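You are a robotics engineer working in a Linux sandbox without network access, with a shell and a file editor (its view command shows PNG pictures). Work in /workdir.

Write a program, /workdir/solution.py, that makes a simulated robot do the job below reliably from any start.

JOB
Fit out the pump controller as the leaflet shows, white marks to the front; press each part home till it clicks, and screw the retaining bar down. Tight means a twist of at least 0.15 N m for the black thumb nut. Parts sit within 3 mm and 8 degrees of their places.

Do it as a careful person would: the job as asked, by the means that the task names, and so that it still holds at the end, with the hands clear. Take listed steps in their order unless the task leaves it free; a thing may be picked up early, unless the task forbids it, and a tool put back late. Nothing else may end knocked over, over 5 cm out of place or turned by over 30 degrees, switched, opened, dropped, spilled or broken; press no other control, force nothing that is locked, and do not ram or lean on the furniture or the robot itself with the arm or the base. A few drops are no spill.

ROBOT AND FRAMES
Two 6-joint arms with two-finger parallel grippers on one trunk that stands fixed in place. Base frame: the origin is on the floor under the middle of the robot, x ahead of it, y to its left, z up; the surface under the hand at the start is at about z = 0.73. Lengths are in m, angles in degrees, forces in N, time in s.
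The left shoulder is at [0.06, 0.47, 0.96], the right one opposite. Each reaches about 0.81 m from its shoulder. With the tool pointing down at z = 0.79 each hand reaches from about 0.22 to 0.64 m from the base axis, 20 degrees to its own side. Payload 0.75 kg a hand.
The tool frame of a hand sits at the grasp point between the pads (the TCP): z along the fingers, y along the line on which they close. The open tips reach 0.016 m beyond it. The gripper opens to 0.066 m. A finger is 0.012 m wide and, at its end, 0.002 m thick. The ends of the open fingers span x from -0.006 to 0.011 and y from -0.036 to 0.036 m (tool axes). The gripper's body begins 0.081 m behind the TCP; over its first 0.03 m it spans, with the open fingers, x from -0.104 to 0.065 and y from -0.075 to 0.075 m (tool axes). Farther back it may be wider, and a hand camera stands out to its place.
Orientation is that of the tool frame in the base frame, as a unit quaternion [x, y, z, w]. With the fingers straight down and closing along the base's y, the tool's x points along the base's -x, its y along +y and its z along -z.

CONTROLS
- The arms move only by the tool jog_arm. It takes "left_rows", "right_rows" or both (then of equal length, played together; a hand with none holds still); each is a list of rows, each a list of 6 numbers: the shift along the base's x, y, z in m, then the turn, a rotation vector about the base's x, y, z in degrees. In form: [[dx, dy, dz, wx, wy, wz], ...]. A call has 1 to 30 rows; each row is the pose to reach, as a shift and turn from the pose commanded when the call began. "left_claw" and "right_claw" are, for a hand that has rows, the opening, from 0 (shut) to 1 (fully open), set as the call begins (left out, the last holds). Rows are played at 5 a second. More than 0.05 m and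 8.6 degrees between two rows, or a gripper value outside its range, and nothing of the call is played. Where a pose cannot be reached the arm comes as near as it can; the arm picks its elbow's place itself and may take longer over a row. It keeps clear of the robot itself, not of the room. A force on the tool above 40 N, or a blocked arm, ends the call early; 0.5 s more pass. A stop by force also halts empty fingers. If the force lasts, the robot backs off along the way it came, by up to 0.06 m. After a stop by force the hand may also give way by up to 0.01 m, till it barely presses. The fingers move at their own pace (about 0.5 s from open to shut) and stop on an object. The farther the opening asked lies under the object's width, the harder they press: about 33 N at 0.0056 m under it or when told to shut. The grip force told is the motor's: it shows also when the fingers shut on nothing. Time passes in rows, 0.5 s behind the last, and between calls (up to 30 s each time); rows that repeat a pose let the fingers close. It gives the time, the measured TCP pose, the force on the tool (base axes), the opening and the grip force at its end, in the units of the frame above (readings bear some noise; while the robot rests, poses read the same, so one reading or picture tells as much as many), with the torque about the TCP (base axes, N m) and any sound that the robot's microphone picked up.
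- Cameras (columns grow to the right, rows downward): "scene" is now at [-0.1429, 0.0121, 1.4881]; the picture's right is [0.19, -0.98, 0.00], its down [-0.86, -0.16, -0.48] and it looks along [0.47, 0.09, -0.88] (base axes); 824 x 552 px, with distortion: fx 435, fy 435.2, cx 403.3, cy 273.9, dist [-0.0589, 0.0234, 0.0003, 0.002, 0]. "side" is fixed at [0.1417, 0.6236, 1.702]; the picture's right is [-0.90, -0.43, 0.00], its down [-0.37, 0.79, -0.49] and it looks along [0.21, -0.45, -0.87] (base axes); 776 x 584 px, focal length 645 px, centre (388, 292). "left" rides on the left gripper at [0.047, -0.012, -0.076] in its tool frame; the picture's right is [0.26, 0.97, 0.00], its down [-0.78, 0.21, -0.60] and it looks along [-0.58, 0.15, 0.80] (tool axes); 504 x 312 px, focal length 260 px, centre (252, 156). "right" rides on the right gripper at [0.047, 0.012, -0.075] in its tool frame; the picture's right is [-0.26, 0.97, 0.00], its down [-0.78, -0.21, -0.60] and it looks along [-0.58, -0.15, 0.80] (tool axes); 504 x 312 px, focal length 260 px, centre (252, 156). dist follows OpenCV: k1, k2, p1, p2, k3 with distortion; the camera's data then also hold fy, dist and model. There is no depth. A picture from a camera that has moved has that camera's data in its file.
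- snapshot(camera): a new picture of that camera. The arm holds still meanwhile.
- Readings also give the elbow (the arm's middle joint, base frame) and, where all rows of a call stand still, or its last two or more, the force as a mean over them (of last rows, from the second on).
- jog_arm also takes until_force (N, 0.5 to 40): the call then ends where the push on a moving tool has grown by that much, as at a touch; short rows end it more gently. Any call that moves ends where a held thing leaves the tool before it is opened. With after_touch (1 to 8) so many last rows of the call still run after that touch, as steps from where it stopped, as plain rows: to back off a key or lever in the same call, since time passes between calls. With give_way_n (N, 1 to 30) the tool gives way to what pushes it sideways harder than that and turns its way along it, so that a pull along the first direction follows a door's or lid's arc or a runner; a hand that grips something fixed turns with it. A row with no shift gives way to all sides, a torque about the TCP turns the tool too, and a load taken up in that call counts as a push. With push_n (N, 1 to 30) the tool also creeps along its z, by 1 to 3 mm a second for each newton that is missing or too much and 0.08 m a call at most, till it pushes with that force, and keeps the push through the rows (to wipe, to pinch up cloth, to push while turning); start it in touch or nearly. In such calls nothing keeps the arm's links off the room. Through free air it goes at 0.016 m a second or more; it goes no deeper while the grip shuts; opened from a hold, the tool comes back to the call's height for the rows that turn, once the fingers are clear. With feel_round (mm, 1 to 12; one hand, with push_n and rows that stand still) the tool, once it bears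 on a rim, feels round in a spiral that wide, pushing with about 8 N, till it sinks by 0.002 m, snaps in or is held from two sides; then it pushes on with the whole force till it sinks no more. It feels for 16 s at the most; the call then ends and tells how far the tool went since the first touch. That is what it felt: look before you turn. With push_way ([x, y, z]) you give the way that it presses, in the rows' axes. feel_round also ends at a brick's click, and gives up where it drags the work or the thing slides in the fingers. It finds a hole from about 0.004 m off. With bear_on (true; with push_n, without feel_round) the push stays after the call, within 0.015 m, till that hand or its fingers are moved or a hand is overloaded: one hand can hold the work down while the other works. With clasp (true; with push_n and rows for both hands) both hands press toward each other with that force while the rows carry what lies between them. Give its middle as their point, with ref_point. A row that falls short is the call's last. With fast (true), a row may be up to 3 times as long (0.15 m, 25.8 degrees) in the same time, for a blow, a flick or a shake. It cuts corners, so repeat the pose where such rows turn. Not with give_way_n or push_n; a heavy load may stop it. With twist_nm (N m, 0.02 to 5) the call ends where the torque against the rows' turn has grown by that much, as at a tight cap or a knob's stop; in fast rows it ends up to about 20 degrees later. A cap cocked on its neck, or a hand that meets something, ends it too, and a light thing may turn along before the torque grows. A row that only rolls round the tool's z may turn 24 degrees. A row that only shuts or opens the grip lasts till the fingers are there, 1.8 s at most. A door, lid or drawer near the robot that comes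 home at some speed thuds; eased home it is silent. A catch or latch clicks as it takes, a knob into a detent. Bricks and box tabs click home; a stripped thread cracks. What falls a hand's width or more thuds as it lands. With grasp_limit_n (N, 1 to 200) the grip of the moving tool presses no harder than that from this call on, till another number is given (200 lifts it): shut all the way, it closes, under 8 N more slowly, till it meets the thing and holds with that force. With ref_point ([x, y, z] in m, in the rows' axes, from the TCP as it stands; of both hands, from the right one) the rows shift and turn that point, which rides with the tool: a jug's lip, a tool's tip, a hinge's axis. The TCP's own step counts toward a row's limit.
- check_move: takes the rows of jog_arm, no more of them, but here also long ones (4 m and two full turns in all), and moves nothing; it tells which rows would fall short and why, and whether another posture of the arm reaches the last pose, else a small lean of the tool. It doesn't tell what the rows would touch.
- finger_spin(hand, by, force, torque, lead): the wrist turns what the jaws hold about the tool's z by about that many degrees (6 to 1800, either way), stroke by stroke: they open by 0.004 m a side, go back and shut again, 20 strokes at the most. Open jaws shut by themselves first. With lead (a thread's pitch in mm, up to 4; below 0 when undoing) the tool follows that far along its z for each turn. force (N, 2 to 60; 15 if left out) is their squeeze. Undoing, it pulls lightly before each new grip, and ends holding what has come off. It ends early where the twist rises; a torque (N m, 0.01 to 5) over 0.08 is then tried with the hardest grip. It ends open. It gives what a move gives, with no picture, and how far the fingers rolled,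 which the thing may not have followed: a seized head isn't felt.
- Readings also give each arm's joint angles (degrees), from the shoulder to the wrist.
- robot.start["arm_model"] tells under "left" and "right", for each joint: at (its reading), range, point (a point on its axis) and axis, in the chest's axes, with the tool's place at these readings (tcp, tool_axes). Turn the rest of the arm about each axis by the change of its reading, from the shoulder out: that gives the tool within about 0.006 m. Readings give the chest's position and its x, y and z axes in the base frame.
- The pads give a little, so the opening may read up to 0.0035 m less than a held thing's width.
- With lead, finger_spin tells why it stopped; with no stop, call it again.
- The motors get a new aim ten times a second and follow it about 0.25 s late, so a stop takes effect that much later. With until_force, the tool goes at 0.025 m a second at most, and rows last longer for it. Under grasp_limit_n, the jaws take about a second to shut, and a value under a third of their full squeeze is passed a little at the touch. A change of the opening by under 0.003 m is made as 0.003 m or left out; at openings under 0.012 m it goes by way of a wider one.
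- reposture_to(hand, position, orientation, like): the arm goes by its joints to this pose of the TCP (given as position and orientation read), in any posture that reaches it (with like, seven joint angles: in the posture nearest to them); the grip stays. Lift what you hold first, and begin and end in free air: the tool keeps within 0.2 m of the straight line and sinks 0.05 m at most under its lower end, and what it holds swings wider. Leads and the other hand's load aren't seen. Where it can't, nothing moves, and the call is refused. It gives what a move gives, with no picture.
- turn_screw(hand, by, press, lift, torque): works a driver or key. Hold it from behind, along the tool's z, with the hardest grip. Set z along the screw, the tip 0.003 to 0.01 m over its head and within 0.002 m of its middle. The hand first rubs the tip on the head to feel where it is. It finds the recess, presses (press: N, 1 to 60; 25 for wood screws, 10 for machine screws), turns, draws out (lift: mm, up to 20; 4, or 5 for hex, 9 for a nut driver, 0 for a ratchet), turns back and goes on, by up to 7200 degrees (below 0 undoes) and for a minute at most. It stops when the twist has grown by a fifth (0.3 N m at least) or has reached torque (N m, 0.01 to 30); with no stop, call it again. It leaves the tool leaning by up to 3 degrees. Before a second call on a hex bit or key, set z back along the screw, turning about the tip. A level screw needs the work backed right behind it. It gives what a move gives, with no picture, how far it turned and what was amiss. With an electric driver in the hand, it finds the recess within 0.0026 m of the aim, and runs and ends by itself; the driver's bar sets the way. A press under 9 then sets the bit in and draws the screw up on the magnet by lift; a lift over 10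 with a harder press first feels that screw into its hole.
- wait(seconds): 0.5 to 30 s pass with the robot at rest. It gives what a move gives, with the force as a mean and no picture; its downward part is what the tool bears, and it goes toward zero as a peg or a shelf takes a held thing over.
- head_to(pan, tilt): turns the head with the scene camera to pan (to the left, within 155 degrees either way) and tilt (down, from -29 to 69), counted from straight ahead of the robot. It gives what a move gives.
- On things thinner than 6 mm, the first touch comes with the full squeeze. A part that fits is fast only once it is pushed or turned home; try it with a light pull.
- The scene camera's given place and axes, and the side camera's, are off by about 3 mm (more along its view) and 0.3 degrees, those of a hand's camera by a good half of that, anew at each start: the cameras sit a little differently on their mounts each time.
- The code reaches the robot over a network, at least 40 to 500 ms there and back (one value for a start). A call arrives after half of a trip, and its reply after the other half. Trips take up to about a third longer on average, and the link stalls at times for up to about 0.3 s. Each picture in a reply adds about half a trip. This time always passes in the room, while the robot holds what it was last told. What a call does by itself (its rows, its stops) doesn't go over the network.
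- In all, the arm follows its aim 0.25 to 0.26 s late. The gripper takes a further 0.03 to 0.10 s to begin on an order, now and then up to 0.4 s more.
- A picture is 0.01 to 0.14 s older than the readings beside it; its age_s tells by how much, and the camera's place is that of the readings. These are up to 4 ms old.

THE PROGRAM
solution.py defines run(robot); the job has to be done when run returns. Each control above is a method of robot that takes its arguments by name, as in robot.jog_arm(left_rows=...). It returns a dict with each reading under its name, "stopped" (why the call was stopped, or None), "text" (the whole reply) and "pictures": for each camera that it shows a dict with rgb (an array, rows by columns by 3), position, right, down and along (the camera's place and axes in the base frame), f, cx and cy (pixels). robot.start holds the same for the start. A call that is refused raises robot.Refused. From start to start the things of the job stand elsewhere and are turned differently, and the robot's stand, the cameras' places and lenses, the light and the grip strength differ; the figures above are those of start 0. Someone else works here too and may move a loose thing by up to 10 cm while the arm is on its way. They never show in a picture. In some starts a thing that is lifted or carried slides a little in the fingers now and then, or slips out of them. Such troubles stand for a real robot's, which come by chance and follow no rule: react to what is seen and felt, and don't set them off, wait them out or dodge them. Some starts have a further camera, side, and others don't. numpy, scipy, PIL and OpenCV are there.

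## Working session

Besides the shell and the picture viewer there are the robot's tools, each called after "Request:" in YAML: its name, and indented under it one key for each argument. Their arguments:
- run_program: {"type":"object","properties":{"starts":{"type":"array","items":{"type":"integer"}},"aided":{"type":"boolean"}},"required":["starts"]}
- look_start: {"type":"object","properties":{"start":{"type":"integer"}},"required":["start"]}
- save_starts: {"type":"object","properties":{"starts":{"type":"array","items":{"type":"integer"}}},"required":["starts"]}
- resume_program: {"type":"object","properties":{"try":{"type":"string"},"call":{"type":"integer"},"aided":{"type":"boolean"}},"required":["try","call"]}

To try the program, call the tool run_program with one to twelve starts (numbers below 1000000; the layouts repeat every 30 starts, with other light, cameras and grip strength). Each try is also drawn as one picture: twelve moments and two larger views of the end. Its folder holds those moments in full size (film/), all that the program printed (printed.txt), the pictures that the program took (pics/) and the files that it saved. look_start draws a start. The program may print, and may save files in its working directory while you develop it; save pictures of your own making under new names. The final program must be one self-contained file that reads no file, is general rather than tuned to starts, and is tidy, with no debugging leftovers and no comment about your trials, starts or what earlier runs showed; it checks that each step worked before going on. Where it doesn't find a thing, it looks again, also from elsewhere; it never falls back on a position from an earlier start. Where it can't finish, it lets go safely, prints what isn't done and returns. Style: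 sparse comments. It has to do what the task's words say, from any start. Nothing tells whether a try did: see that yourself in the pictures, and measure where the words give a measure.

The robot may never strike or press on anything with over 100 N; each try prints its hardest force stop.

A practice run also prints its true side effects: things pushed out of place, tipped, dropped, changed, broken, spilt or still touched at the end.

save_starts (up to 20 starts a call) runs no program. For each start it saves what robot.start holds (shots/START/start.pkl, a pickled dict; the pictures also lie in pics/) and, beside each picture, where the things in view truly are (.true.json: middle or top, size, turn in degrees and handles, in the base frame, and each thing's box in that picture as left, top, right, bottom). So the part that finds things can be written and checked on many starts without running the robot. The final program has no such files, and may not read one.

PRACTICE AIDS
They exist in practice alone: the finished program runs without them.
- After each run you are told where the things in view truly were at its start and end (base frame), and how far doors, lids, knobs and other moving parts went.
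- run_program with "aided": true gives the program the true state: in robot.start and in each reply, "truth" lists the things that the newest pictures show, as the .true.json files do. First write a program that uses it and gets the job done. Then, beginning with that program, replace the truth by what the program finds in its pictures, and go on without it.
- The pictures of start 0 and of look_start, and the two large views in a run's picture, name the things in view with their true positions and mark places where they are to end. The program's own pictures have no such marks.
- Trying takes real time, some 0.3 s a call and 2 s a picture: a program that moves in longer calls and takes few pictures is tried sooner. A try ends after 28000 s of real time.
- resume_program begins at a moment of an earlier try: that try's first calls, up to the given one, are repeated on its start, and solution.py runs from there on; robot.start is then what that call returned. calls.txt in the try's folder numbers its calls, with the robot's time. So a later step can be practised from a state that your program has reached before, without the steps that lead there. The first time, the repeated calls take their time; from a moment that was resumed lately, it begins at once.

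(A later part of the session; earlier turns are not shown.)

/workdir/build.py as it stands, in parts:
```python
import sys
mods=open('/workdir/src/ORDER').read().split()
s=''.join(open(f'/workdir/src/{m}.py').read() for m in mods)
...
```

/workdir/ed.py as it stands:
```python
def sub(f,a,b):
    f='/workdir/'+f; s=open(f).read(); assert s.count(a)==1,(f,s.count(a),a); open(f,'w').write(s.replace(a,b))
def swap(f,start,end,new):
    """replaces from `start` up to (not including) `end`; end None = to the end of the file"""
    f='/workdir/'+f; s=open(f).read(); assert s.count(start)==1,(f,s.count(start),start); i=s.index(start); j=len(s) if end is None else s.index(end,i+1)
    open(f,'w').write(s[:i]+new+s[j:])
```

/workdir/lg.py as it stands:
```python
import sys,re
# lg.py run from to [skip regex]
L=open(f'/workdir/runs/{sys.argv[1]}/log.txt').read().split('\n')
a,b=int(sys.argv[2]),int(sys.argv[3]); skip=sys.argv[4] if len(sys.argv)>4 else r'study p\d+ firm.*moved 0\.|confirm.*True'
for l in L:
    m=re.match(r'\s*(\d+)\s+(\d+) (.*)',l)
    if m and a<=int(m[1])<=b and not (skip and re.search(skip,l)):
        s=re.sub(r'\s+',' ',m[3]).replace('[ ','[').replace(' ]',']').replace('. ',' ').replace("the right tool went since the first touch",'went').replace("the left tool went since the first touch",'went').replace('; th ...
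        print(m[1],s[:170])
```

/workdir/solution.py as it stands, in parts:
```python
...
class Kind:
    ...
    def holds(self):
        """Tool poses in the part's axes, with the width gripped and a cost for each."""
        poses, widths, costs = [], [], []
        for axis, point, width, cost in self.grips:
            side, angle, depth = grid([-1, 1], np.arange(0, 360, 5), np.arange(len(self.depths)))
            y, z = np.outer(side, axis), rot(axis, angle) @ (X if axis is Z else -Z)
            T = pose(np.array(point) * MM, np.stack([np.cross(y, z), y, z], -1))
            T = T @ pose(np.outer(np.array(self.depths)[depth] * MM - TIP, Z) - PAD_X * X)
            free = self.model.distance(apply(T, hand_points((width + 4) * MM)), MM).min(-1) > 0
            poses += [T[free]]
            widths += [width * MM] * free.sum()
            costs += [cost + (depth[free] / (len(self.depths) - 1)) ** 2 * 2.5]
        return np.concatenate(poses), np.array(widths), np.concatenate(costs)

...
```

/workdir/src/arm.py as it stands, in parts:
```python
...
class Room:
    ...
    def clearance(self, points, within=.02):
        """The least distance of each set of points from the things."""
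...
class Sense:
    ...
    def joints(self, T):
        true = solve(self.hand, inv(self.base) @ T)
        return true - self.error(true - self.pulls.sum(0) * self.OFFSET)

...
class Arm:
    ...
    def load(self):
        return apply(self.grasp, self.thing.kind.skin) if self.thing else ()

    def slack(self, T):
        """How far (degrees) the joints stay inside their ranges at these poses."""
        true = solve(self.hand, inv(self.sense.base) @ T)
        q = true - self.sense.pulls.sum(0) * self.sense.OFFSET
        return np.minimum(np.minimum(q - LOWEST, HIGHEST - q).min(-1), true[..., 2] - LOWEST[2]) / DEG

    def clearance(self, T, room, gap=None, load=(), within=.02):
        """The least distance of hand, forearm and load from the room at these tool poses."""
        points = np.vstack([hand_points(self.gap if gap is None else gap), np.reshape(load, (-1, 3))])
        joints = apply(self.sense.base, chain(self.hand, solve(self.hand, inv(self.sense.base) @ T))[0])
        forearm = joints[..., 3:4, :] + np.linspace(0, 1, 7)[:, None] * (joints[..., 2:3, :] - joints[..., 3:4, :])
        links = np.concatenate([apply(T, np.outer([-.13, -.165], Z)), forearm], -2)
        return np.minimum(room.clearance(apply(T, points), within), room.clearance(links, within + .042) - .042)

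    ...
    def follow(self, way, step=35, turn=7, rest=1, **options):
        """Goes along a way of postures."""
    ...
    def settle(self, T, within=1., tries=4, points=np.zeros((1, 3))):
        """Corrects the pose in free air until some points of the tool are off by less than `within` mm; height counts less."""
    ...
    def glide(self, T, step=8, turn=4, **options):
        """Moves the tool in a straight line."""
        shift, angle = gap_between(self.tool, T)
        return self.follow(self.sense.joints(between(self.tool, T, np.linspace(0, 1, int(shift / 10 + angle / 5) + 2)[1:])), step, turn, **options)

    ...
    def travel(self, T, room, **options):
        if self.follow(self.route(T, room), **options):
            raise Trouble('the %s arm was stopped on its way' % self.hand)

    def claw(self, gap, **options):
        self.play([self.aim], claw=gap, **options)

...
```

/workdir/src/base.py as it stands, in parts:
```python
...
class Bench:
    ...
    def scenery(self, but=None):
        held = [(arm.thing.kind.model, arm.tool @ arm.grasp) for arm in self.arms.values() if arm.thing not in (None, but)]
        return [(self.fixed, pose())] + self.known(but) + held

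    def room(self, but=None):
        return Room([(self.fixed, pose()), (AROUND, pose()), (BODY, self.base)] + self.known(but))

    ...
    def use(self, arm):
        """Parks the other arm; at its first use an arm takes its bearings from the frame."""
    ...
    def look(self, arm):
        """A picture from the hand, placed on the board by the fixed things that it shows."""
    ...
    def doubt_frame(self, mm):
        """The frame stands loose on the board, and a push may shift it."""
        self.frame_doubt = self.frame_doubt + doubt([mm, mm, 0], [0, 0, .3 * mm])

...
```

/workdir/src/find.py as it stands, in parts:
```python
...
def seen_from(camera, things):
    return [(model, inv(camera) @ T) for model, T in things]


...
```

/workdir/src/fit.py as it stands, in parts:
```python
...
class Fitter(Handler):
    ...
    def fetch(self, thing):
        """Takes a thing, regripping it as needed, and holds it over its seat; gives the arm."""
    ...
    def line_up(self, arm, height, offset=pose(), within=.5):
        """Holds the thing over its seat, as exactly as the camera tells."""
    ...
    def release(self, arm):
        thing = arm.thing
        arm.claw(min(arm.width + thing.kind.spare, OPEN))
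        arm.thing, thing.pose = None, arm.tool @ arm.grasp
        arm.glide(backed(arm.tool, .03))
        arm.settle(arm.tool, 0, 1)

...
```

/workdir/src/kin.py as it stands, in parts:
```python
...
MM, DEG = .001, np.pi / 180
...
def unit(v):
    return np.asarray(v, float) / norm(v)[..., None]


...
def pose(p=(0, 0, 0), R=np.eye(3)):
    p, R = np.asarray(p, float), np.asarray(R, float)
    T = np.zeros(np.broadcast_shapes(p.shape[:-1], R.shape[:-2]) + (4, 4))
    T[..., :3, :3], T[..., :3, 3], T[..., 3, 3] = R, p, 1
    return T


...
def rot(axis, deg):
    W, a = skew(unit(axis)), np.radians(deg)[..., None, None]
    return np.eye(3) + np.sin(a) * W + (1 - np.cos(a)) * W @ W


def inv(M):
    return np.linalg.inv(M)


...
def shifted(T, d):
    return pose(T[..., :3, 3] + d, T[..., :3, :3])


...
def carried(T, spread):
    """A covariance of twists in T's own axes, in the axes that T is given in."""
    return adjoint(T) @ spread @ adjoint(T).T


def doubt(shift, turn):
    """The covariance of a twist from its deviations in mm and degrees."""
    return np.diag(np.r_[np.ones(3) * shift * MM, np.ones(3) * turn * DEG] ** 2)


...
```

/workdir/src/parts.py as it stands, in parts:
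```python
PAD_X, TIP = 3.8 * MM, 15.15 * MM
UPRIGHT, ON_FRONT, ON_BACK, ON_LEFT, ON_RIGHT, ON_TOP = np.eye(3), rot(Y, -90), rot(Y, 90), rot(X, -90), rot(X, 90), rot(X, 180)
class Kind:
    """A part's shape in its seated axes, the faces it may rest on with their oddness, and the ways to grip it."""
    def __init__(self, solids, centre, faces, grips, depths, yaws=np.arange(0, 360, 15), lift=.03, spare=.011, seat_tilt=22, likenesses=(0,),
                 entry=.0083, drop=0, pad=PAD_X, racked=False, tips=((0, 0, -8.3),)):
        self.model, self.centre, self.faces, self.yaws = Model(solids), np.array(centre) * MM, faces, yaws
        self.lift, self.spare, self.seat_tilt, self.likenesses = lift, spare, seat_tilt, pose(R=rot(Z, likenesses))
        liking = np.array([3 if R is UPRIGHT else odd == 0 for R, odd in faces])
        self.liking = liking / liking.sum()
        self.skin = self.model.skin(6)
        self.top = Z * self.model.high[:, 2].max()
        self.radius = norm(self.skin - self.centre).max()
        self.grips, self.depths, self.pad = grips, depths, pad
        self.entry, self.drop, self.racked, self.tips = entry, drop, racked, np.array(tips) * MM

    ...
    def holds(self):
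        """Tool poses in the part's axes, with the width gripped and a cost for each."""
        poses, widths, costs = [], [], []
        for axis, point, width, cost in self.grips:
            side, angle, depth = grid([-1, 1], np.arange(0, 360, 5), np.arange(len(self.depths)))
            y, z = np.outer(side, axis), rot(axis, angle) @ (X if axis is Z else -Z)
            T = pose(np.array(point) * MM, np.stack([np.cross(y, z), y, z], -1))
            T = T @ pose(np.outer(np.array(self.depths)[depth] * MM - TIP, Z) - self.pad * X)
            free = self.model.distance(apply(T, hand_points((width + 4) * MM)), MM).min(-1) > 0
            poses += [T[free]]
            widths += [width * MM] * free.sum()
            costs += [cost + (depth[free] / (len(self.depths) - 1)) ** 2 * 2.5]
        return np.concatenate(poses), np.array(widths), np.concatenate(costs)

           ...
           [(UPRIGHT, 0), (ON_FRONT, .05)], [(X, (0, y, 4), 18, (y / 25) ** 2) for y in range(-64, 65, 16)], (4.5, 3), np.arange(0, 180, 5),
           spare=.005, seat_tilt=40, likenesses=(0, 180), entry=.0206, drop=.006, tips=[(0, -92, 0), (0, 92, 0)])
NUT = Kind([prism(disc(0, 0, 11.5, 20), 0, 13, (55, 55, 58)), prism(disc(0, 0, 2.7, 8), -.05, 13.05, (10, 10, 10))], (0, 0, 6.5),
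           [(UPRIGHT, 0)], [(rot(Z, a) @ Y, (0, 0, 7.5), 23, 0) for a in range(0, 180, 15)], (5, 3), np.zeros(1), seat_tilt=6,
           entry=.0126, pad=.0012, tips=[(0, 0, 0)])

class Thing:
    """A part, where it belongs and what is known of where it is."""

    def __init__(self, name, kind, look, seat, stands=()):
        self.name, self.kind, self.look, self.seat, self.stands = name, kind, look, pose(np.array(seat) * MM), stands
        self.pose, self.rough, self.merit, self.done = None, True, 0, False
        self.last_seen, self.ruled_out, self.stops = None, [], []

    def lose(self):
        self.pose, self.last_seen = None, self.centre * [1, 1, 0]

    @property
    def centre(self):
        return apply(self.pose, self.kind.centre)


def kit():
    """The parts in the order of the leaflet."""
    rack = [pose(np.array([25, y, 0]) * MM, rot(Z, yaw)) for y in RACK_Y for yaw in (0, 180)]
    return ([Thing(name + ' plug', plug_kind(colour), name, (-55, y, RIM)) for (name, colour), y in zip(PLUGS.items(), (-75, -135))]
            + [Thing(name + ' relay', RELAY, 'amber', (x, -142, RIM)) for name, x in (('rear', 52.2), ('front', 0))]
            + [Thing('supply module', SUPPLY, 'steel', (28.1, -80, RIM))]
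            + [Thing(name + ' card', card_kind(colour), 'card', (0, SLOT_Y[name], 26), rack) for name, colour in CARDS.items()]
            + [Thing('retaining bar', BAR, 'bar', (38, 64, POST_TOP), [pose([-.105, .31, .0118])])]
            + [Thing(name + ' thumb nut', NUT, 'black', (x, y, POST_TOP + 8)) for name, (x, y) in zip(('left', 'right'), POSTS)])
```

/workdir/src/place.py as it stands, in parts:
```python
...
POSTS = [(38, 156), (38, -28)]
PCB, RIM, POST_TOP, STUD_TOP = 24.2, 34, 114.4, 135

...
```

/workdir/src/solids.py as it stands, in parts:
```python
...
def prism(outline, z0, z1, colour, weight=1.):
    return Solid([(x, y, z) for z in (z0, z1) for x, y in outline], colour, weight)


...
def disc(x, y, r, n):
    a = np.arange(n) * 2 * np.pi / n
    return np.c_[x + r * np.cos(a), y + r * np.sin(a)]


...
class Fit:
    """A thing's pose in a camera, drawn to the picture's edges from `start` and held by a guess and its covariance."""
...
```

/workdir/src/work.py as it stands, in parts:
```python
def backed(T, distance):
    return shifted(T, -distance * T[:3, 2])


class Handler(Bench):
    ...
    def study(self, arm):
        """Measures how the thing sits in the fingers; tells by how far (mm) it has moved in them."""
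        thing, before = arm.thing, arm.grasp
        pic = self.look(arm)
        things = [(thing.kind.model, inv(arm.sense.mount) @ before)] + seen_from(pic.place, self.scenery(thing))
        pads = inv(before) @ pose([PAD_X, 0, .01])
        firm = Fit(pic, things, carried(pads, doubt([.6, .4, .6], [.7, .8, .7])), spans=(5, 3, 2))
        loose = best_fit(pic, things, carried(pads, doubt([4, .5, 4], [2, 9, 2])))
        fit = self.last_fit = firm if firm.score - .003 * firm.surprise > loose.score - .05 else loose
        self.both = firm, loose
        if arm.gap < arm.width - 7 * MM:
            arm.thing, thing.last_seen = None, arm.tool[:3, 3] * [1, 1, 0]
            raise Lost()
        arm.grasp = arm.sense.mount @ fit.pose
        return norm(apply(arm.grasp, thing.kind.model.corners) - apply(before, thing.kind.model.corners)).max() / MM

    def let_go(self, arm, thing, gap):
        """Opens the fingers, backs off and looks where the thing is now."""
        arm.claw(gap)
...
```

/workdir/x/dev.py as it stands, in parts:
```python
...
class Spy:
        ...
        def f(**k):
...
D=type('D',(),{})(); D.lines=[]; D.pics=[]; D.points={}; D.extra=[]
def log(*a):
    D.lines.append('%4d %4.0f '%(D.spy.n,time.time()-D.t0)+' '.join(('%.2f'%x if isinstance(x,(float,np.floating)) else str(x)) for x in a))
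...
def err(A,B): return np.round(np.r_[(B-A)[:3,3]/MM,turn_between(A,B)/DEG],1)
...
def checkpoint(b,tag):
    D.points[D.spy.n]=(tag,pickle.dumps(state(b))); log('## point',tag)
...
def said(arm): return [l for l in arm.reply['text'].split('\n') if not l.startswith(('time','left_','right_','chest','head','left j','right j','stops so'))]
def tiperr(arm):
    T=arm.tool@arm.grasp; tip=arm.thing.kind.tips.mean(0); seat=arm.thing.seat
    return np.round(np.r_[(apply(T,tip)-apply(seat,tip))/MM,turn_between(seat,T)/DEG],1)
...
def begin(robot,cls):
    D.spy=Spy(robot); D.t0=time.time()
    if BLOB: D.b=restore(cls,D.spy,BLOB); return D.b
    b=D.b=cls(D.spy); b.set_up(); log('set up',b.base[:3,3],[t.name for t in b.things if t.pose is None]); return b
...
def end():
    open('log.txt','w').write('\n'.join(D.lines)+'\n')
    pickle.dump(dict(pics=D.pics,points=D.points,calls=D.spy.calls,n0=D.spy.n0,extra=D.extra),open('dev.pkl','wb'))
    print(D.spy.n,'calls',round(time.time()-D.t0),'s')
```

Request:
resume_program:
  try: "028_start4"
  call: 647

```text
start 4: the program ran to its end; ended at 1306 s after 11 calls; force stops 0; side effects: none; picture: runs/029_start4/film.png
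truly, at the start (base frame, m): retaining bar middle [0.287, 0.41, 0.756], turned -90.0 degrees; red plug-in card middle [0.417, 0.364, 0.793], turned -90.0 degrees; yellow plug-in card middle [0.417, 0.499, 0.793], turned -90.0 degrees; blue plug-in card middle [0.417, 0.411, 0.793], turned 90.0 degrees; black plug-in card middle [0.417, 0.319, 0.793], turned -90.0 degrees; orange plug-in card middle [0.417, 0.454, 0.793], turned -90.0 degrees; supply module middle [0.371, -0.352, 0.758], turned -90.0 degrees; amber relay middle [0.456, -0.175, 0.75], turned -105.0 degrees; amber relay middle [0.382, -0.266, 0.75], turned -112.0 degrees; green terminal plug middle [0.277, -0.076, 0.748], turned -146.0 degrees; grey terminal plug middle [0.402, -0.131, 0.748], turned 123.0 degrees; black thumb nut middle [0.314, -0.178, 0.747], turned 71.0 degrees; black thumb nut middle [0.254, -0.224, 0.747], turned -110.0 degrees; controller frame middle [0.392, 0.1, 0.807], turned -90.0 degrees; controller kit board middle [0.362, 0.1, 0.745], turned -90.0 degrees; controller leaflet middle [0.707, 0.328, 0.863], turned -90.0 degrees
truly, at the end (base frame, m): retaining bar middle [0.427, 0.163, 0.859], turned 90.0 degrees; red plug-in card middle [0.39, 0.228, 0.819], turned -90.0 degrees; yellow plug-in card middle [0.39, 0.196, 0.819], turned -90.0 degrees; blue plug-in card middle [0.39, 0.164, 0.819], turned -90.0 degrees; black plug-in card middle [0.39, 0.132, 0.819], turned -90.0 degrees; orange plug-in card middle [0.39, 0.1, 0.819], turned -90.0 degrees; supply module middle [0.418, 0.02, 0.798], turned -90.0 degrees; amber relay middle [0.389, -0.042, 0.788], turned -90.0 degrees; amber relay middle [0.442, -0.042, 0.788], turned -90.0 degrees; green terminal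 plug middle [0.335, 0.025, 0.779], turned -90.0 degrees; grey terminal plug middle [0.334, -0.035, 0.779], turned -90.0 degrees; black thumb nut middle [0.314, -0.178, 0.747], turned 71.0 degrees; black thumb nut middle [0.428, 0.256, 0.873], turned 111.0 degrees; controller frame middle [0.39, 0.1, 0.807], turned -90.0 degrees; controller kit board middle [0.362, 0.1, 0.745], turned -90.0 degrees; controller leaflet middle [0.707, 0.328, 0.863], turned -90.0 degrees
658 calls 203 s
 647    0 grasp [ 0.41  0.5  16.9 ] [ -28.64   17.75   98.12   -4.27   61.44 -100.12]
 648    1 lined [-0.2  0.3 15.7 -0.1  0.  -0. ]
 649    4 down [ 0.6  0.6 12.6 -0.1 -0.2  0.1] [0.7 0.9 9.8] [ 0.19  0.28 -0.02] []
 650    8 turned [  1.4   1.1   9.7  -0.    0.1 -44.6] [-6.5  3.8 -1. ] [-0.16 -0.18  0.05] -54.80 []
 651   12 turned [  1.    0.2   9.5   0.1  -0.  -89.7] [-5.1  3.5 -0.7] [-0.14 -0.17  0.06] -11.52 []
 652   17 turned [   0.6   -0.4   11.1   -0.2   -0.3 -135.1] [ 9.5 -5.  -1.7] [0.01 0.19 0.08] 31.71 []
 653   21 turned [ -0.5  -0.4  10.9  -0.1   0.2 179.9] [ 7.7 -4.7 -1.3] [0.06 0.19 0.04] 74.58 []
 654   23 pull [ -0.3  -0.5  13.7  -0.4   0.4 179.9] [-0.6 -0.2 -5.2] []
 655   24 back [  0.5  -0.4  12.1  -0.2   0.2 179.9] [-5.2  3.2  0.5] []
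 656  123 spin [  0.8   0.3   9.    3.7  -0.4 102.8] [ 5.1 -2.6  0.8] 0.07 1242.50 ['fingers rolled: 284.0', 'strokes: 4']
 657  201 spin [ -4.2   0.5  10.5   3.4  -1.  103.6] [ 3.7 -2.8  0.8] 0.07 1306.00 ['fingers rolled: 360.0', 'strokes: 3']
```

```bash
cd /workdir && python - <<'E'
import pickle
R=pickle.load(open('runs/029_start4/dev.pkl','rb'))
for n,k,a in R['calls'][-4:-1]:
    print(n,{x:v for x,v in k.items() if 'rows' not in x}); print([l for l in a['text'].split('\n') if not l.startswith(('right','chest','head'))])
E
python pv.py 1 2 0 029_start4 0
```

```text
jog_arm {}
['time: 1155.1', 'left_position: [0.4292, 0.2518, 0.8907]', 'left_orientation: [0.802, 0.597, 0.012, -0.008]', 'left_force: [-5.2, 3.2, 0.5]', 'left_ft_torque: [0.07, 0.23, 0.05]', 'left_finger_gap: 0.022', 'left_grip_force: 33.0', 'left_joint angles: [31.4, 20.3, 0.0, 95.4, -1.9, 64.7, -74.6]', 'left_elbow: [0.1959, 0.3869, 1.2211]', "left joints allow a turn about the tool's z of: [100.0, -250.0]"]
finger_spin {'hand': 'left', 'by': 720, 'force': 15, 'torque': 0.2, 'lead': 1.0}
['time: 1242.5', 'left_position: [0.4295, 0.2533, 0.888]', 'left_orientation: [0.999, -0.035, 0.012, -0.015]', 'left_force: [5.1, -2.6, 0.8]', 'left_mean force: [4.56, -2.76, 0.62]', 'left_ft_torque: [0.17, 0.15, -0.04]', 'left_finger_gap: 0.066', 'left_grip_force: 0.1', 'left_joint angles: [31.4, 20.0, 0.0, 96.5, -2.4, 63.1, -151.5]', 'left_elbow: [0.1949, 0.3871, 1.2219]', 'fingers rolled: 284.0', 'strokes: 4']
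finger_spin {'hand': 'left', 'by': 720, 'force': 15, 'torque': 0.2, 'lead': 1.0}
['time: 1306.0', 'left_position: [0.4243, 0.2534, 0.8895]', 'left_orientation: [0.999, -0.028, 0.016, -0.017]', 'left_force: [3.7, -2.8, 0.8]', 'left_mean force: [4.9, -3.18, 0.75]', 'left_ft_torque: [0.17, 0.17, -0.05]', 'left_finger_gap: 0.066', 'left_grip_force: 0.1', 'left_joint angles: [32.0, 19.0, 0.0, 97.9, -3.0, 62.5, -149.8]', 'left_elbow: [0.1897, 0.3882, 1.224]', 'fingers rolled: 360.0', 'strokes: 3']
```

View /workdir/v/a.png

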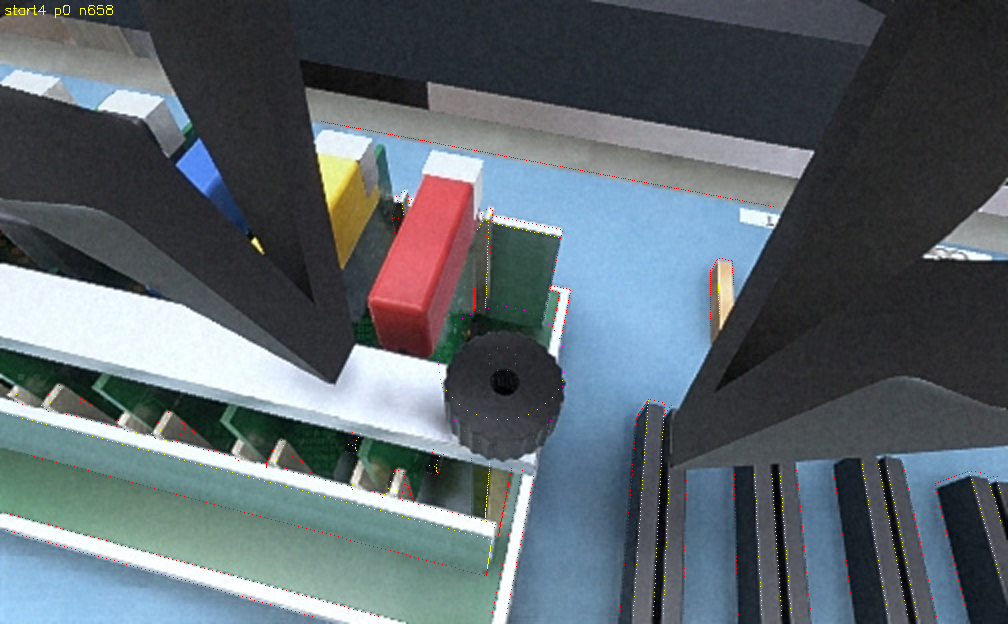

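```bash
cd /workdir && python - <<'E'
from ed import *
sub('src/parts.py','entry=.0083, drop=0, pad=PAD_X, racked=False,','entry=.0083, drop=0, racked=False,')
sub('src/parts.py','self.grips, self.depths, self.pad = grips, depths, pad\n        self.entry, self.drop, self.racked, self.tips = entry, drop, racked,','self.grips, self.depths, self.entry, self.drop, self.racked, self.tips = grips, depths, entry, drop, racked,')
sub('src/parts.py','Z) - self.pad * X)','Z) - PAD_X * X)')
swap('src/parts.py','NUT = Kind(','class Thing','''NUT = Kind([prism(disc(0, 0, 11.3, 20), 0, 13.7, (55, 55, 58)), prism(disc(0, 0, 2.7, 8), -.05, 13.75, (10, 10, 10))], (0, 0, 7),
           [(UPRIGHT, 0)], [(rot(Z, a) @ Y, (0, 0, 8), 23, 0) for a in range(0, 180, 15)], (5, 3), np.zeros(1), spare=.009, seat_tilt=25,
           entry=.012, drop=.004, tips=[(0, 0, 0)])


''')
sub('src/parts.py',"(x, y, POST_TOP + 8))","(x, y, POST_TOP + 8))")
sub('src/place.py',"24.2, 34, 114.4, 135","24.2, 34, 115, 135")
sub('src/parts.py',"entry=.0206, drop=.006","entry=.02, drop=.006")
sub('src/work.py','''        arm.grasp = arm.sense.mount @ fit.pose
''','''        arm.grasp = arm.sense.mount @ fit.pose
        if thing.kind is NUT:  # its knurled outline tells its distance less well than the height at which it was gripped
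            sight = unit((arm.grasp - arm.sense.mount)[:3, 3])
            arm.grasp = shifted(arm.grasp, sight * np.clip((before - arm.grasp)[2, 3] / sight[2], -.004, .004))
''')
open('src/nuts.py','w').write('''

PITCH = .0025


class Finisher(Fitter):
    """Screws the thumb nuts down, in strokes of the whole hand round the stud."""

    def round_stud(self, nut, hold, angles, heights):
        return shifted(nut.seat @ pose(R=rot(Z, angles)), np.multiply.outer(heights, Z)) @ hold

    def stroke(self, arm, nut, hold, lowest):
        """The longest clockwise run of angles through which the arm can turn a hold."""
        angles = np.arange(360, -360, -6.)
        low, high = (self.round_stud(nut, hold, angles, height) for height in (lowest, NUT.entry + .006))
        free = np.minimum(arm.slack(low), arm.slack(high)) > 2
        free[1:] &= np.abs(np.diff(arm.sense.joints(low), axis=0)).max(1) < 20 * DEG
        if free.any():
            free[free] = arm.clearance(low[free], self.room(nut), .023 + NUT.spare) > .0015
        ends = np.flatnonzero(np.diff(np.r_[0, free, 0])).reshape(-1, 2)
        return max((angles[a:b] for a, b in ends), key=len, default=angles[:0])

    def turn(self, arm, nut, hold, angles, heights, **options):
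        return arm.follow(arm.sense.joints(self.round_stud(nut, hold, angles, heights)), turn=8, **options)

    def onto_stud(self, arm):
        """Sets a nut on the stud's tip and turns it; tells whether it has sunk onto it."""
        nut = arm.thing
        angles = self.stroke(arm, nut, inv(arm.grasp), NUT.drop)[:30]
        if len(angles) < 2:
            angles = np.zeros(2)
        arm.travel(self.round_stud(nut, inv(arm.grasp), angles[0], NUT.entry + .012), self.room())
        self.line_up(arm, NUT.entry + .003, pose(R=rot(Z, angles[0])))
        self.doubt_frame(1)
        for height in NUT.entry - .003, NUT.entry - .005, NUT.entry - .007:
            arm.glide(self.round_stud(nut, inv(arm.grasp), angles[0], height), step=1.5)
            log('  set', height / MM, tiperr(arm), arm.force)
        for some in np.array_split(angles, 3):
            self.turn(arm, nut, inv(arm.grasp), some, height)
            log('  turned', tiperr(arm), arm.force, arm.torque, said(arm))
        return self.height(arm) < NUT.entry - .003

    def nut_height(self, arm, nut):
        """How high the nut stands on its stud, or None if it is not there."""
        pic, fits = self.look(arm), []
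        for height in np.arange(0, NUT.entry + MM, .002):
            T = shifted(nut.seat, Z * height)
            fits.append(Fit(pic, seen_from(pic.place, [(NUT.model, T)] + self.scenery(nut)), doubt([.2, .2, 1.5], .3) + carried(inv(T), pic.spread)))
        fit = self.last_fit = max(fits, key=lambda f: f.score - .003 * f.surprise)
        return (pic.place @ fit.pose - nut.seat)[2, 3] if fit.score > .35 else None

    def tighten(self, nut):
        holds = [hold for hold, cost in zip(NUT.holds[0], NUT.holds[2]) if hold[1, 1] > .999 and hold[2, 2] < -.45 and not cost]
        options = [(arm, hold, self.stroke(arm, nut, hold, 0)) for arm in self.arms.values() for hold in holds]
        arm, hold, angles = max(options, key=lambda o: min(len(o[2]), 40) - 12 * np.arccos(-o[1][2, 2]) + 2 * (o[0] is self.busy))
        log('stroke', arm.hand, np.arccos(-hold[2, 2]) / DEG, angles[0], angles[-1])
        self.use(arm)
        gap, height = .023 + NUT.spare, max((nut.pose - nut.seat)[2, 3], 0)
        T = self.round_stud(nut, hold, angles[0], height)
        arm.travel(backed(T, .025), self.room(), claw=gap)
        for k in range(8):
            height = self.nut_height(arm, nut)
            log('nut p%d' % (len(D.pics) - 1), height and height / MM, self.last_fit.score, err(nut.seat, D.pics[-1]['place'] @ self.last_fit.pose))
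            height = max(height, 0)
            T = self.round_stud(nut, hold, angles[0], height)
            arm.glide(T)
            arm.settle(T, 1, 2)
            arm.claw(0, grasp_limit_n=GRIPS[k])
            heights = np.maximum(height + PITCH * (angles - angles[0]) / 360, 0)
            for some in np.array_split(np.arange(len(angles)), 4):
                stopped = self.turn(arm, nut, hold, angles[some], heights[some], twist_nm=.25)
                log('  turned', err(nut.seat, arm.tool @ inv(hold)), arm.force, arm.torque, arm.gap / MM, arm.grip, said(arm))
                if stopped:
                    break
            arm.claw(gap)
            self.doubt_frame(.5)
            back = some[-1]
            self.turn(arm, nut, hold, angles[back::-1], heights[back] + MM)
''')
open('src/ORDER','w').write('kin solids place arm parts find base plan work fit nuts\n')
E
python blob.py 028_start4 607; cat > x/e5.py <<'E'
GRIPS=[12,12,12,12,12,18,25,200]
def run(robot):
    try:
        b=begin(robot,Finisher); 
        for t in b.things[10:]: t.seat=shifted(t.seat,Z*.0006)
        b.things[10].pose=b.things[10].seat
        t=b.things[11]; arm=b.fetch(t)
        ok=b.onto_stud(arm); log('on',ok)
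        if ok:
            b.release(arm); checkpoint(b,'nut on'); b.tighten(t)
    except Exception: log(traceback.format_exc())
    end(); print(D.lines[-1][-300:])
E
python build.py x/dev.py x/blob.py x/e5.py
```

```text
done bar
1780 lines
```

Request:
resume_program:
  try: "028_start4"
  call: 607

```text
start 4: the program ran to its end; ended at 1262 s after 115 calls; force stops 0; side effects: none; picture: runs/030_start4/film.png
truly, at the start (base frame, m): retaining bar middle [0.287, 0.41, 0.756], turned -90.0 degrees; red plug-in card middle [0.417, 0.364, 0.793], turned -90.0 degrees; yellow plug-in card middle [0.417, 0.499, 0.793], turned -90.0 degrees; blue plug-in card middle [0.417, 0.411, 0.793], turned 90.0 degrees; black plug-in card middle [0.417, 0.319, 0.793], turned -90.0 degrees; orange plug-in card middle [0.417, 0.454, 0.793], turned -90.0 degrees; supply module middle [0.371, -0.352, 0.758], turned -90.0 degrees; amber relay middle [0.456, -0.175, 0.75], turned -105.0 degrees; amber relay middle [0.382, -0.266, 0.75], turned -112.0 degrees; green terminal plug middle [0.277, -0.076, 0.748], turned -146.0 degrees; grey terminal plug middle [0.402, -0.131, 0.748], turned 123.0 degrees; black thumb nut middle [0.314, -0.178, 0.747], turned 71.0 degrees; black thumb nut middle [0.254, -0.224, 0.747], turned -110.0 degrees; controller frame middle [0.392, 0.1, 0.807], turned -90.0 degrees; controller kit board middle [0.362, 0.1, 0.745], turned -90.0 degrees; controller leaflet middle [0.707, 0.328, 0.863], turned -90.0 degrees
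truly, at the end (base frame, m): retaining bar middle [0.43, 0.164, 0.859], turned 89.0 degrees; red plug-in card middle [0.392, 0.227, 0.819], turned -90.0 degrees; yellow plug-in card middle [0.392, 0.195, 0.819], turned -90.0 degrees; blue plug-in card middle [0.391, 0.163, 0.819], turned -91.0 degrees; black plug-in card middle [0.391, 0.131, 0.819], turned -91.0 degrees; orange plug-in card middle [0.391, 0.099, 0.819], turned -90.0 degrees; supply module middle [0.418, 0.019, 0.798], turned -91.0 degrees; amber relay middle [0.389, -0.043, 0.788], turned -90.0 degrees; amber relay middle [0.442, -0.043, 0.788], turned -90.0 degrees; green terminal plug middle [0.335, 0.025, 0.779], turned -91.0 degrees; grey terminal plug middle [0.335, -0.035, 0.779], turned -91.0 degrees; black thumb nut middle [0.314, -0.178, 0.747], turned 71.0 degrees; black thumb nut middle [0.43, 0.255, 0.873], turned -80.0 degrees; controller frame middle [0.391, 0.099, 0.807], turned -91.0 degrees; controller kit board middle [0.362, 0.1, 0.745], turned -90.0 degrees; controller leaflet middle [0.707, 0.328, 0.863], turned -90.0 degrees
722 calls 316 s
 720  312   turned [  -0.3   -0.3    5.1   -0.    -0.2 -120.1] [ 6.2 -5.1 -0.6] [0.03 0.01 0.05] 22.20 32.90 []
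```

```bash
cd /workdir && wc -l src/*.py x/*.py && cat src/ORDER && python lg.py 030_start4 607 730 | cut -c1-260 | head -150
```

```text
    314 src/arm.py
    206 src/base.py
    156 src/find.py
    177 src/fit.py
    143 src/kin.py
     78 src/nuts.py
     99 src/parts.py
     55 src/place.py
     83 src/plan.py
    286 src/solids.py
     72 src/work.py
      1 x/blob.py
     28 x/collect.py
     92 x/dev.py
     32 x/e1.py
     22 x/e2.py
     17 x/e3.py
     11 x/e4.py
     12 x/e5.py
     15 x/servo.py
     11 x/spy.py
   1910 total
kin solids place arm parts find base plan work fit nuts
607 plan left thumb nut 1200 9.58 R w23 c0.0 5>5(-122,-99 up) L w23 c0.0 0>0(seat)
615  study p1 LOOSE 0.65 3.73 0.74 moved 1.07 [0.6 -0.2 -1 -0.5 -1.6 0.4] gap 20.9 
615 picked True 20.90 32.80
615 plan left thumb nut 1200 8.04 R w23 c0.0 -1>7(-122,-99 up) L w23 c0.0 0>0(seat)
622 plan left thumb nut 0 1.39 L w23 c0.0 0>0(seat)
631  study p5 LOOSE 0.53 0.73 0.69 moved 1.34 [-0.8 2.2 -3.1 2.6 1.3 -0.4] gap 20.9 
631 picked True 20.90 32.90
631 plan left thumb nut 0 0.25 L w23 c0.0 -1>3(seat)
633  study p6 LOOSE 0.62 1.53 0.70 moved 0.45 [-0.3 0.9 -1.9 1.1 0.5 -0.] gap 20.9 [2 1 31 1.9 0.7 0.4]
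633 ## point over left thumb nut
636  study p7 LOOSE 0.62 1.76 0.76 moved 0.38 [-0.4 1 -2.6 -1.3 0.5 -0.1] gap 20.9 [-0.6 0.8 14.9 0.2 1.9 -144.]
639  study p8 LOOSE 0.62 2.05 0.74 moved 0.05 [-0.2 1.1 -2.5 -0.3 0 0.] gap 20.9 [0 0.4 15.1 0.2 0 -143.9]
639  lined [0 0.4 15.1 0.2 0 -143.9]
640  set 9.00 [0.3 0 9.8 0.5 -0.4 -143.9] [1.9 -0.4 3.8]
641  set 7.00 [0.2 -0.1 7.4 0.2 -0.1 -143.9] [-4.3 3.1 -0.2]
642  set 5.00 [0.7 0.1 5.8 0.4 -0.2 -143.9] [4.3 -1.9 10.7]
643  turned [0.2 -0.1 6.4 0.3 -0.2 -161.9] [3.9 -3 -4.2] [-0.04 -0.26 0.08] []
644  turned [-0.1 0.1 6.3 -0.5 0.2 174.1] [7.2 -4.3 -3.7] [-0.05 0.01 0.07] []
645  turned [-0.2 -0 5.9 -0.3 0 150.1] [7.7 -4.7 -0.5] [0.11 0.18 0.04] []
645 on True
648 ## point nut on
648 stroke left 0.00 300.00 240.00
650  frame 0.55 591 0.84 [-0.1 -1.3 -0.2] 0.43
650 nut p9 5.07 0.70 [0 0.1 5.1 -0 0 0.]
653  turned [0.4 -0.3 4.7 0 0 -71.6] [6.8 -4.2 -1.6] [0.01 -0.07 0.05] 22.70 9.60 []
654  turned [-0.1 -0.3 4.7 0.1 -0.2 -89.7] [6.3 -4.1 -0.8] [0.07 0.06 0.] 22.70 10.10 []
655  turned [-0.2 -0.1 4.5 0.1 -0.2 -107.8] [4.1 -3.1 -2.6] [-0.04 0.1 0.03] 22.70 10.20 []
656  turned [-0.4 0 4.4 0.1 -0 -119.9] [8.9 -5.5 -1.4] [0.15 0.2 -0.01] 22.70 9.80 []
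659  frame 0.61 687 0.18 [-0.3 -1.1 -0.2] 0.38
659 nut p10 4.61 0.68 [0.2 -0.1 4.6 0.1 0.1 -0.]
662  turned [0.4 -0.5 4.3 -0.1 -0.2 -72.] [7.3 -3.8 -2.9] [-0.01 -0.06 0.02] 22.70 9.60 []
663  turned [-0.2 -0.3 4.2 0.1 -0.2 -90.] [7.2 -4.3 -4.2] [-0.04 -0.14 0.] 22.70 10.10 []
664  turned [-0.1 -0.2 4 -0.1 0 -108.] [3 -2 0.5] [-0.13 -0.21 0.] 22.70 9.80 []
665  turned [-0.1 0 4 0.1 -0.3 -119.9] [8.1 -5.1 0.5] [0.12 0.39 0.09] 22.70 10.10 []
668  frame 0.61 660 0.04 [-0.3 -1.1 -0.2] 0.37
668 nut p11 4.61 0.66 [0.1 -0.1 4.6 0 0.1 -0.]
671  turned [-0 0 3.9 -0.1 -0.1 -71.8] [7.1 -4.7 -2.4] [-0.01 -0.03 0.01] 21.30 9.70 []
672  turned [0 0 3.8 0.1 -0.2 -90.1] [4.4 -2.5 -3.8] [-0.04 -0.03 0.04] 21.30 9.40 []
673  turned [-0 0 3.8 0 0 -108.] [4.7 -2.9 -1.1] [-0.04 0 0.05] 21.30 10.00 []
674  turned [0.2 0.2 3.6 0.2 -0.2 -119.9] [6.7 -4.5 -1.6] [0.06 0.05 0.07] 21.30 10.00 []
677  frame 0.63 696 0.08 [-0.2 -1 -0.2] 0.36
677 nut p12 4.49 0.68 [0 0 4.5 -0 0.1 0.]
680  turned [0.2 -0.4 4.5 -0.2 -0.2 -71.9] [9 -6.1 -1.] [0.19 0.13 0.01] 22.70 10.00 []
681  turned [-0.2 -0.2 4.6 -0 -0.1 -89.8] [8.4 -3.6 -0.8] [0.08 0.26 0.06] 22.40 9.30 []
682  turned [-0 -0.3 4.5 0.2 -0.3 -108.1] [6.1 -3.6 -0.5] [0.03 -0.02 -0.01] 22.40 9.50 []
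683  turned [-0.1 -0.2 4.4 0.1 -0.3 -120.] [5.2 -3.7 -0.4] [0.19 0.17 0.02] 22.40 9.40 []
686  frame 0.63 666 0.02 [-0.2 -1 -0.2] 0.36
686 nut p13 4.16 0.69 [0.1 -0.1 4.2 0.1 0.1 -0.]
690  turned [-0.4 1.2 3.7 -0 0.1 -72.] [4.6 -1.8 -2.2] [0.14 0.07 -0.02] 22.70 9.50 []
691  turned [0.1 1.5 3.9 0.2 0.2 -89.8] [7.2 -3.8 -0.7] [0.08 0.29 0.05] 22.70 9.90 []
692  turned [0.6 1.4 3.4 0.1 0.2 -107.5] [4.5 -3.3 0.1] [0.1 0.37 0.08] 22.70 9.40 []
693  turned [0.8 1.3 3.4 0 0.2 -119.8] [7.9 -3.5 -0.5] [0.15 0.16 0.03] 22.70 10.30 []
696  frame 0.64 681 0.05 [-0.3 -1.1 -0.2] 0.36
696 nut p14 4.11 0.69 [-0 -0.1 4.1 0 0 -0.]
699  turned [0.3 -0.1 4.9 0 -0.3 -71.9] [2.7 -1.8 -0.6] [-0.01 0.04 0.05] 21.10 16.00 []
700  turned [0.3 -0 4.6 -0 -0.1 -89.8] [3.2 -2.2 0.9] [-0.1 -0.14 0.04] 21.10 16.00 []
701  turned [0.1 0.1 4.5 0.2 -0.1 -108.1] [5.2 -3.3 -0.5] [-0.02 0.05 0.06] 21.10 16.30 []
702  turned [0.2 0.3 4.4 0.1 -0.1 -120.] [5.9 -3.5 -0.9] [0.01 0.01 -0.01] 21.10 16.40 []
705  frame 0.62 678 0.04 [-0.3 -1 -0.2] 0.36
705 nut p15 4.11 0.68 [0 -0 4.1 0 0.1 0.]
708  turned [0.5 -1.1 5.2 0 -0.1 -72.] [1.1 -0.9 2.8] [-0.13 -0.11 0.02] 22.00 23.10 []
709  turned [0 -1.2 5.2 0 -0.3 -89.9] [7.7 -3.9 -0.5] [0.1 0.36 0.07] 22.00 23.10 []
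710  turned [-0.2 -0.8 5.2 0.2 -0.2 -108.2] [1.8 -1.3 -2.2] [0 0.11 0.01] 22.00 22.60 []
711  turned [-0.5 -0.8 4.9 0 0 -120.1] [1.9 -1 0.1] [-0.07 -0.2 0.04] 22.00 22.20 []
714  frame 0.64 684 0.09 [-0.2 -1.1 -0.2] 0.36
714 nut p16 4.49 0.67 [0 0.1 4.5 -0 0.1 -0.]
717  turned [0.4 -0.8 5.3 0 -0.1 -72.1] [-2 1.2 -0.2] [-0.16 -0.41 0.06] 22.20 33.10 []
718  turned [0.1 -0.8 5.4 -0 -0.1 -90.2] [7.9 -5.3 -1.] [0.26 0.17 0.] 22.20 32.60 []
719  turned [-0 -0.8 5.3 0.1 -0.3 -107.9] [7.6 -4.6 2.2] [0.19 0.54 0.05] 22.20 32.90 []
720  turned [-0.3 -0.3 5.1 -0 -0.2 -120.1] [6.2 -5.1 -0.6] [0.03 0.01 0.05] 22.20 32.90 []
```

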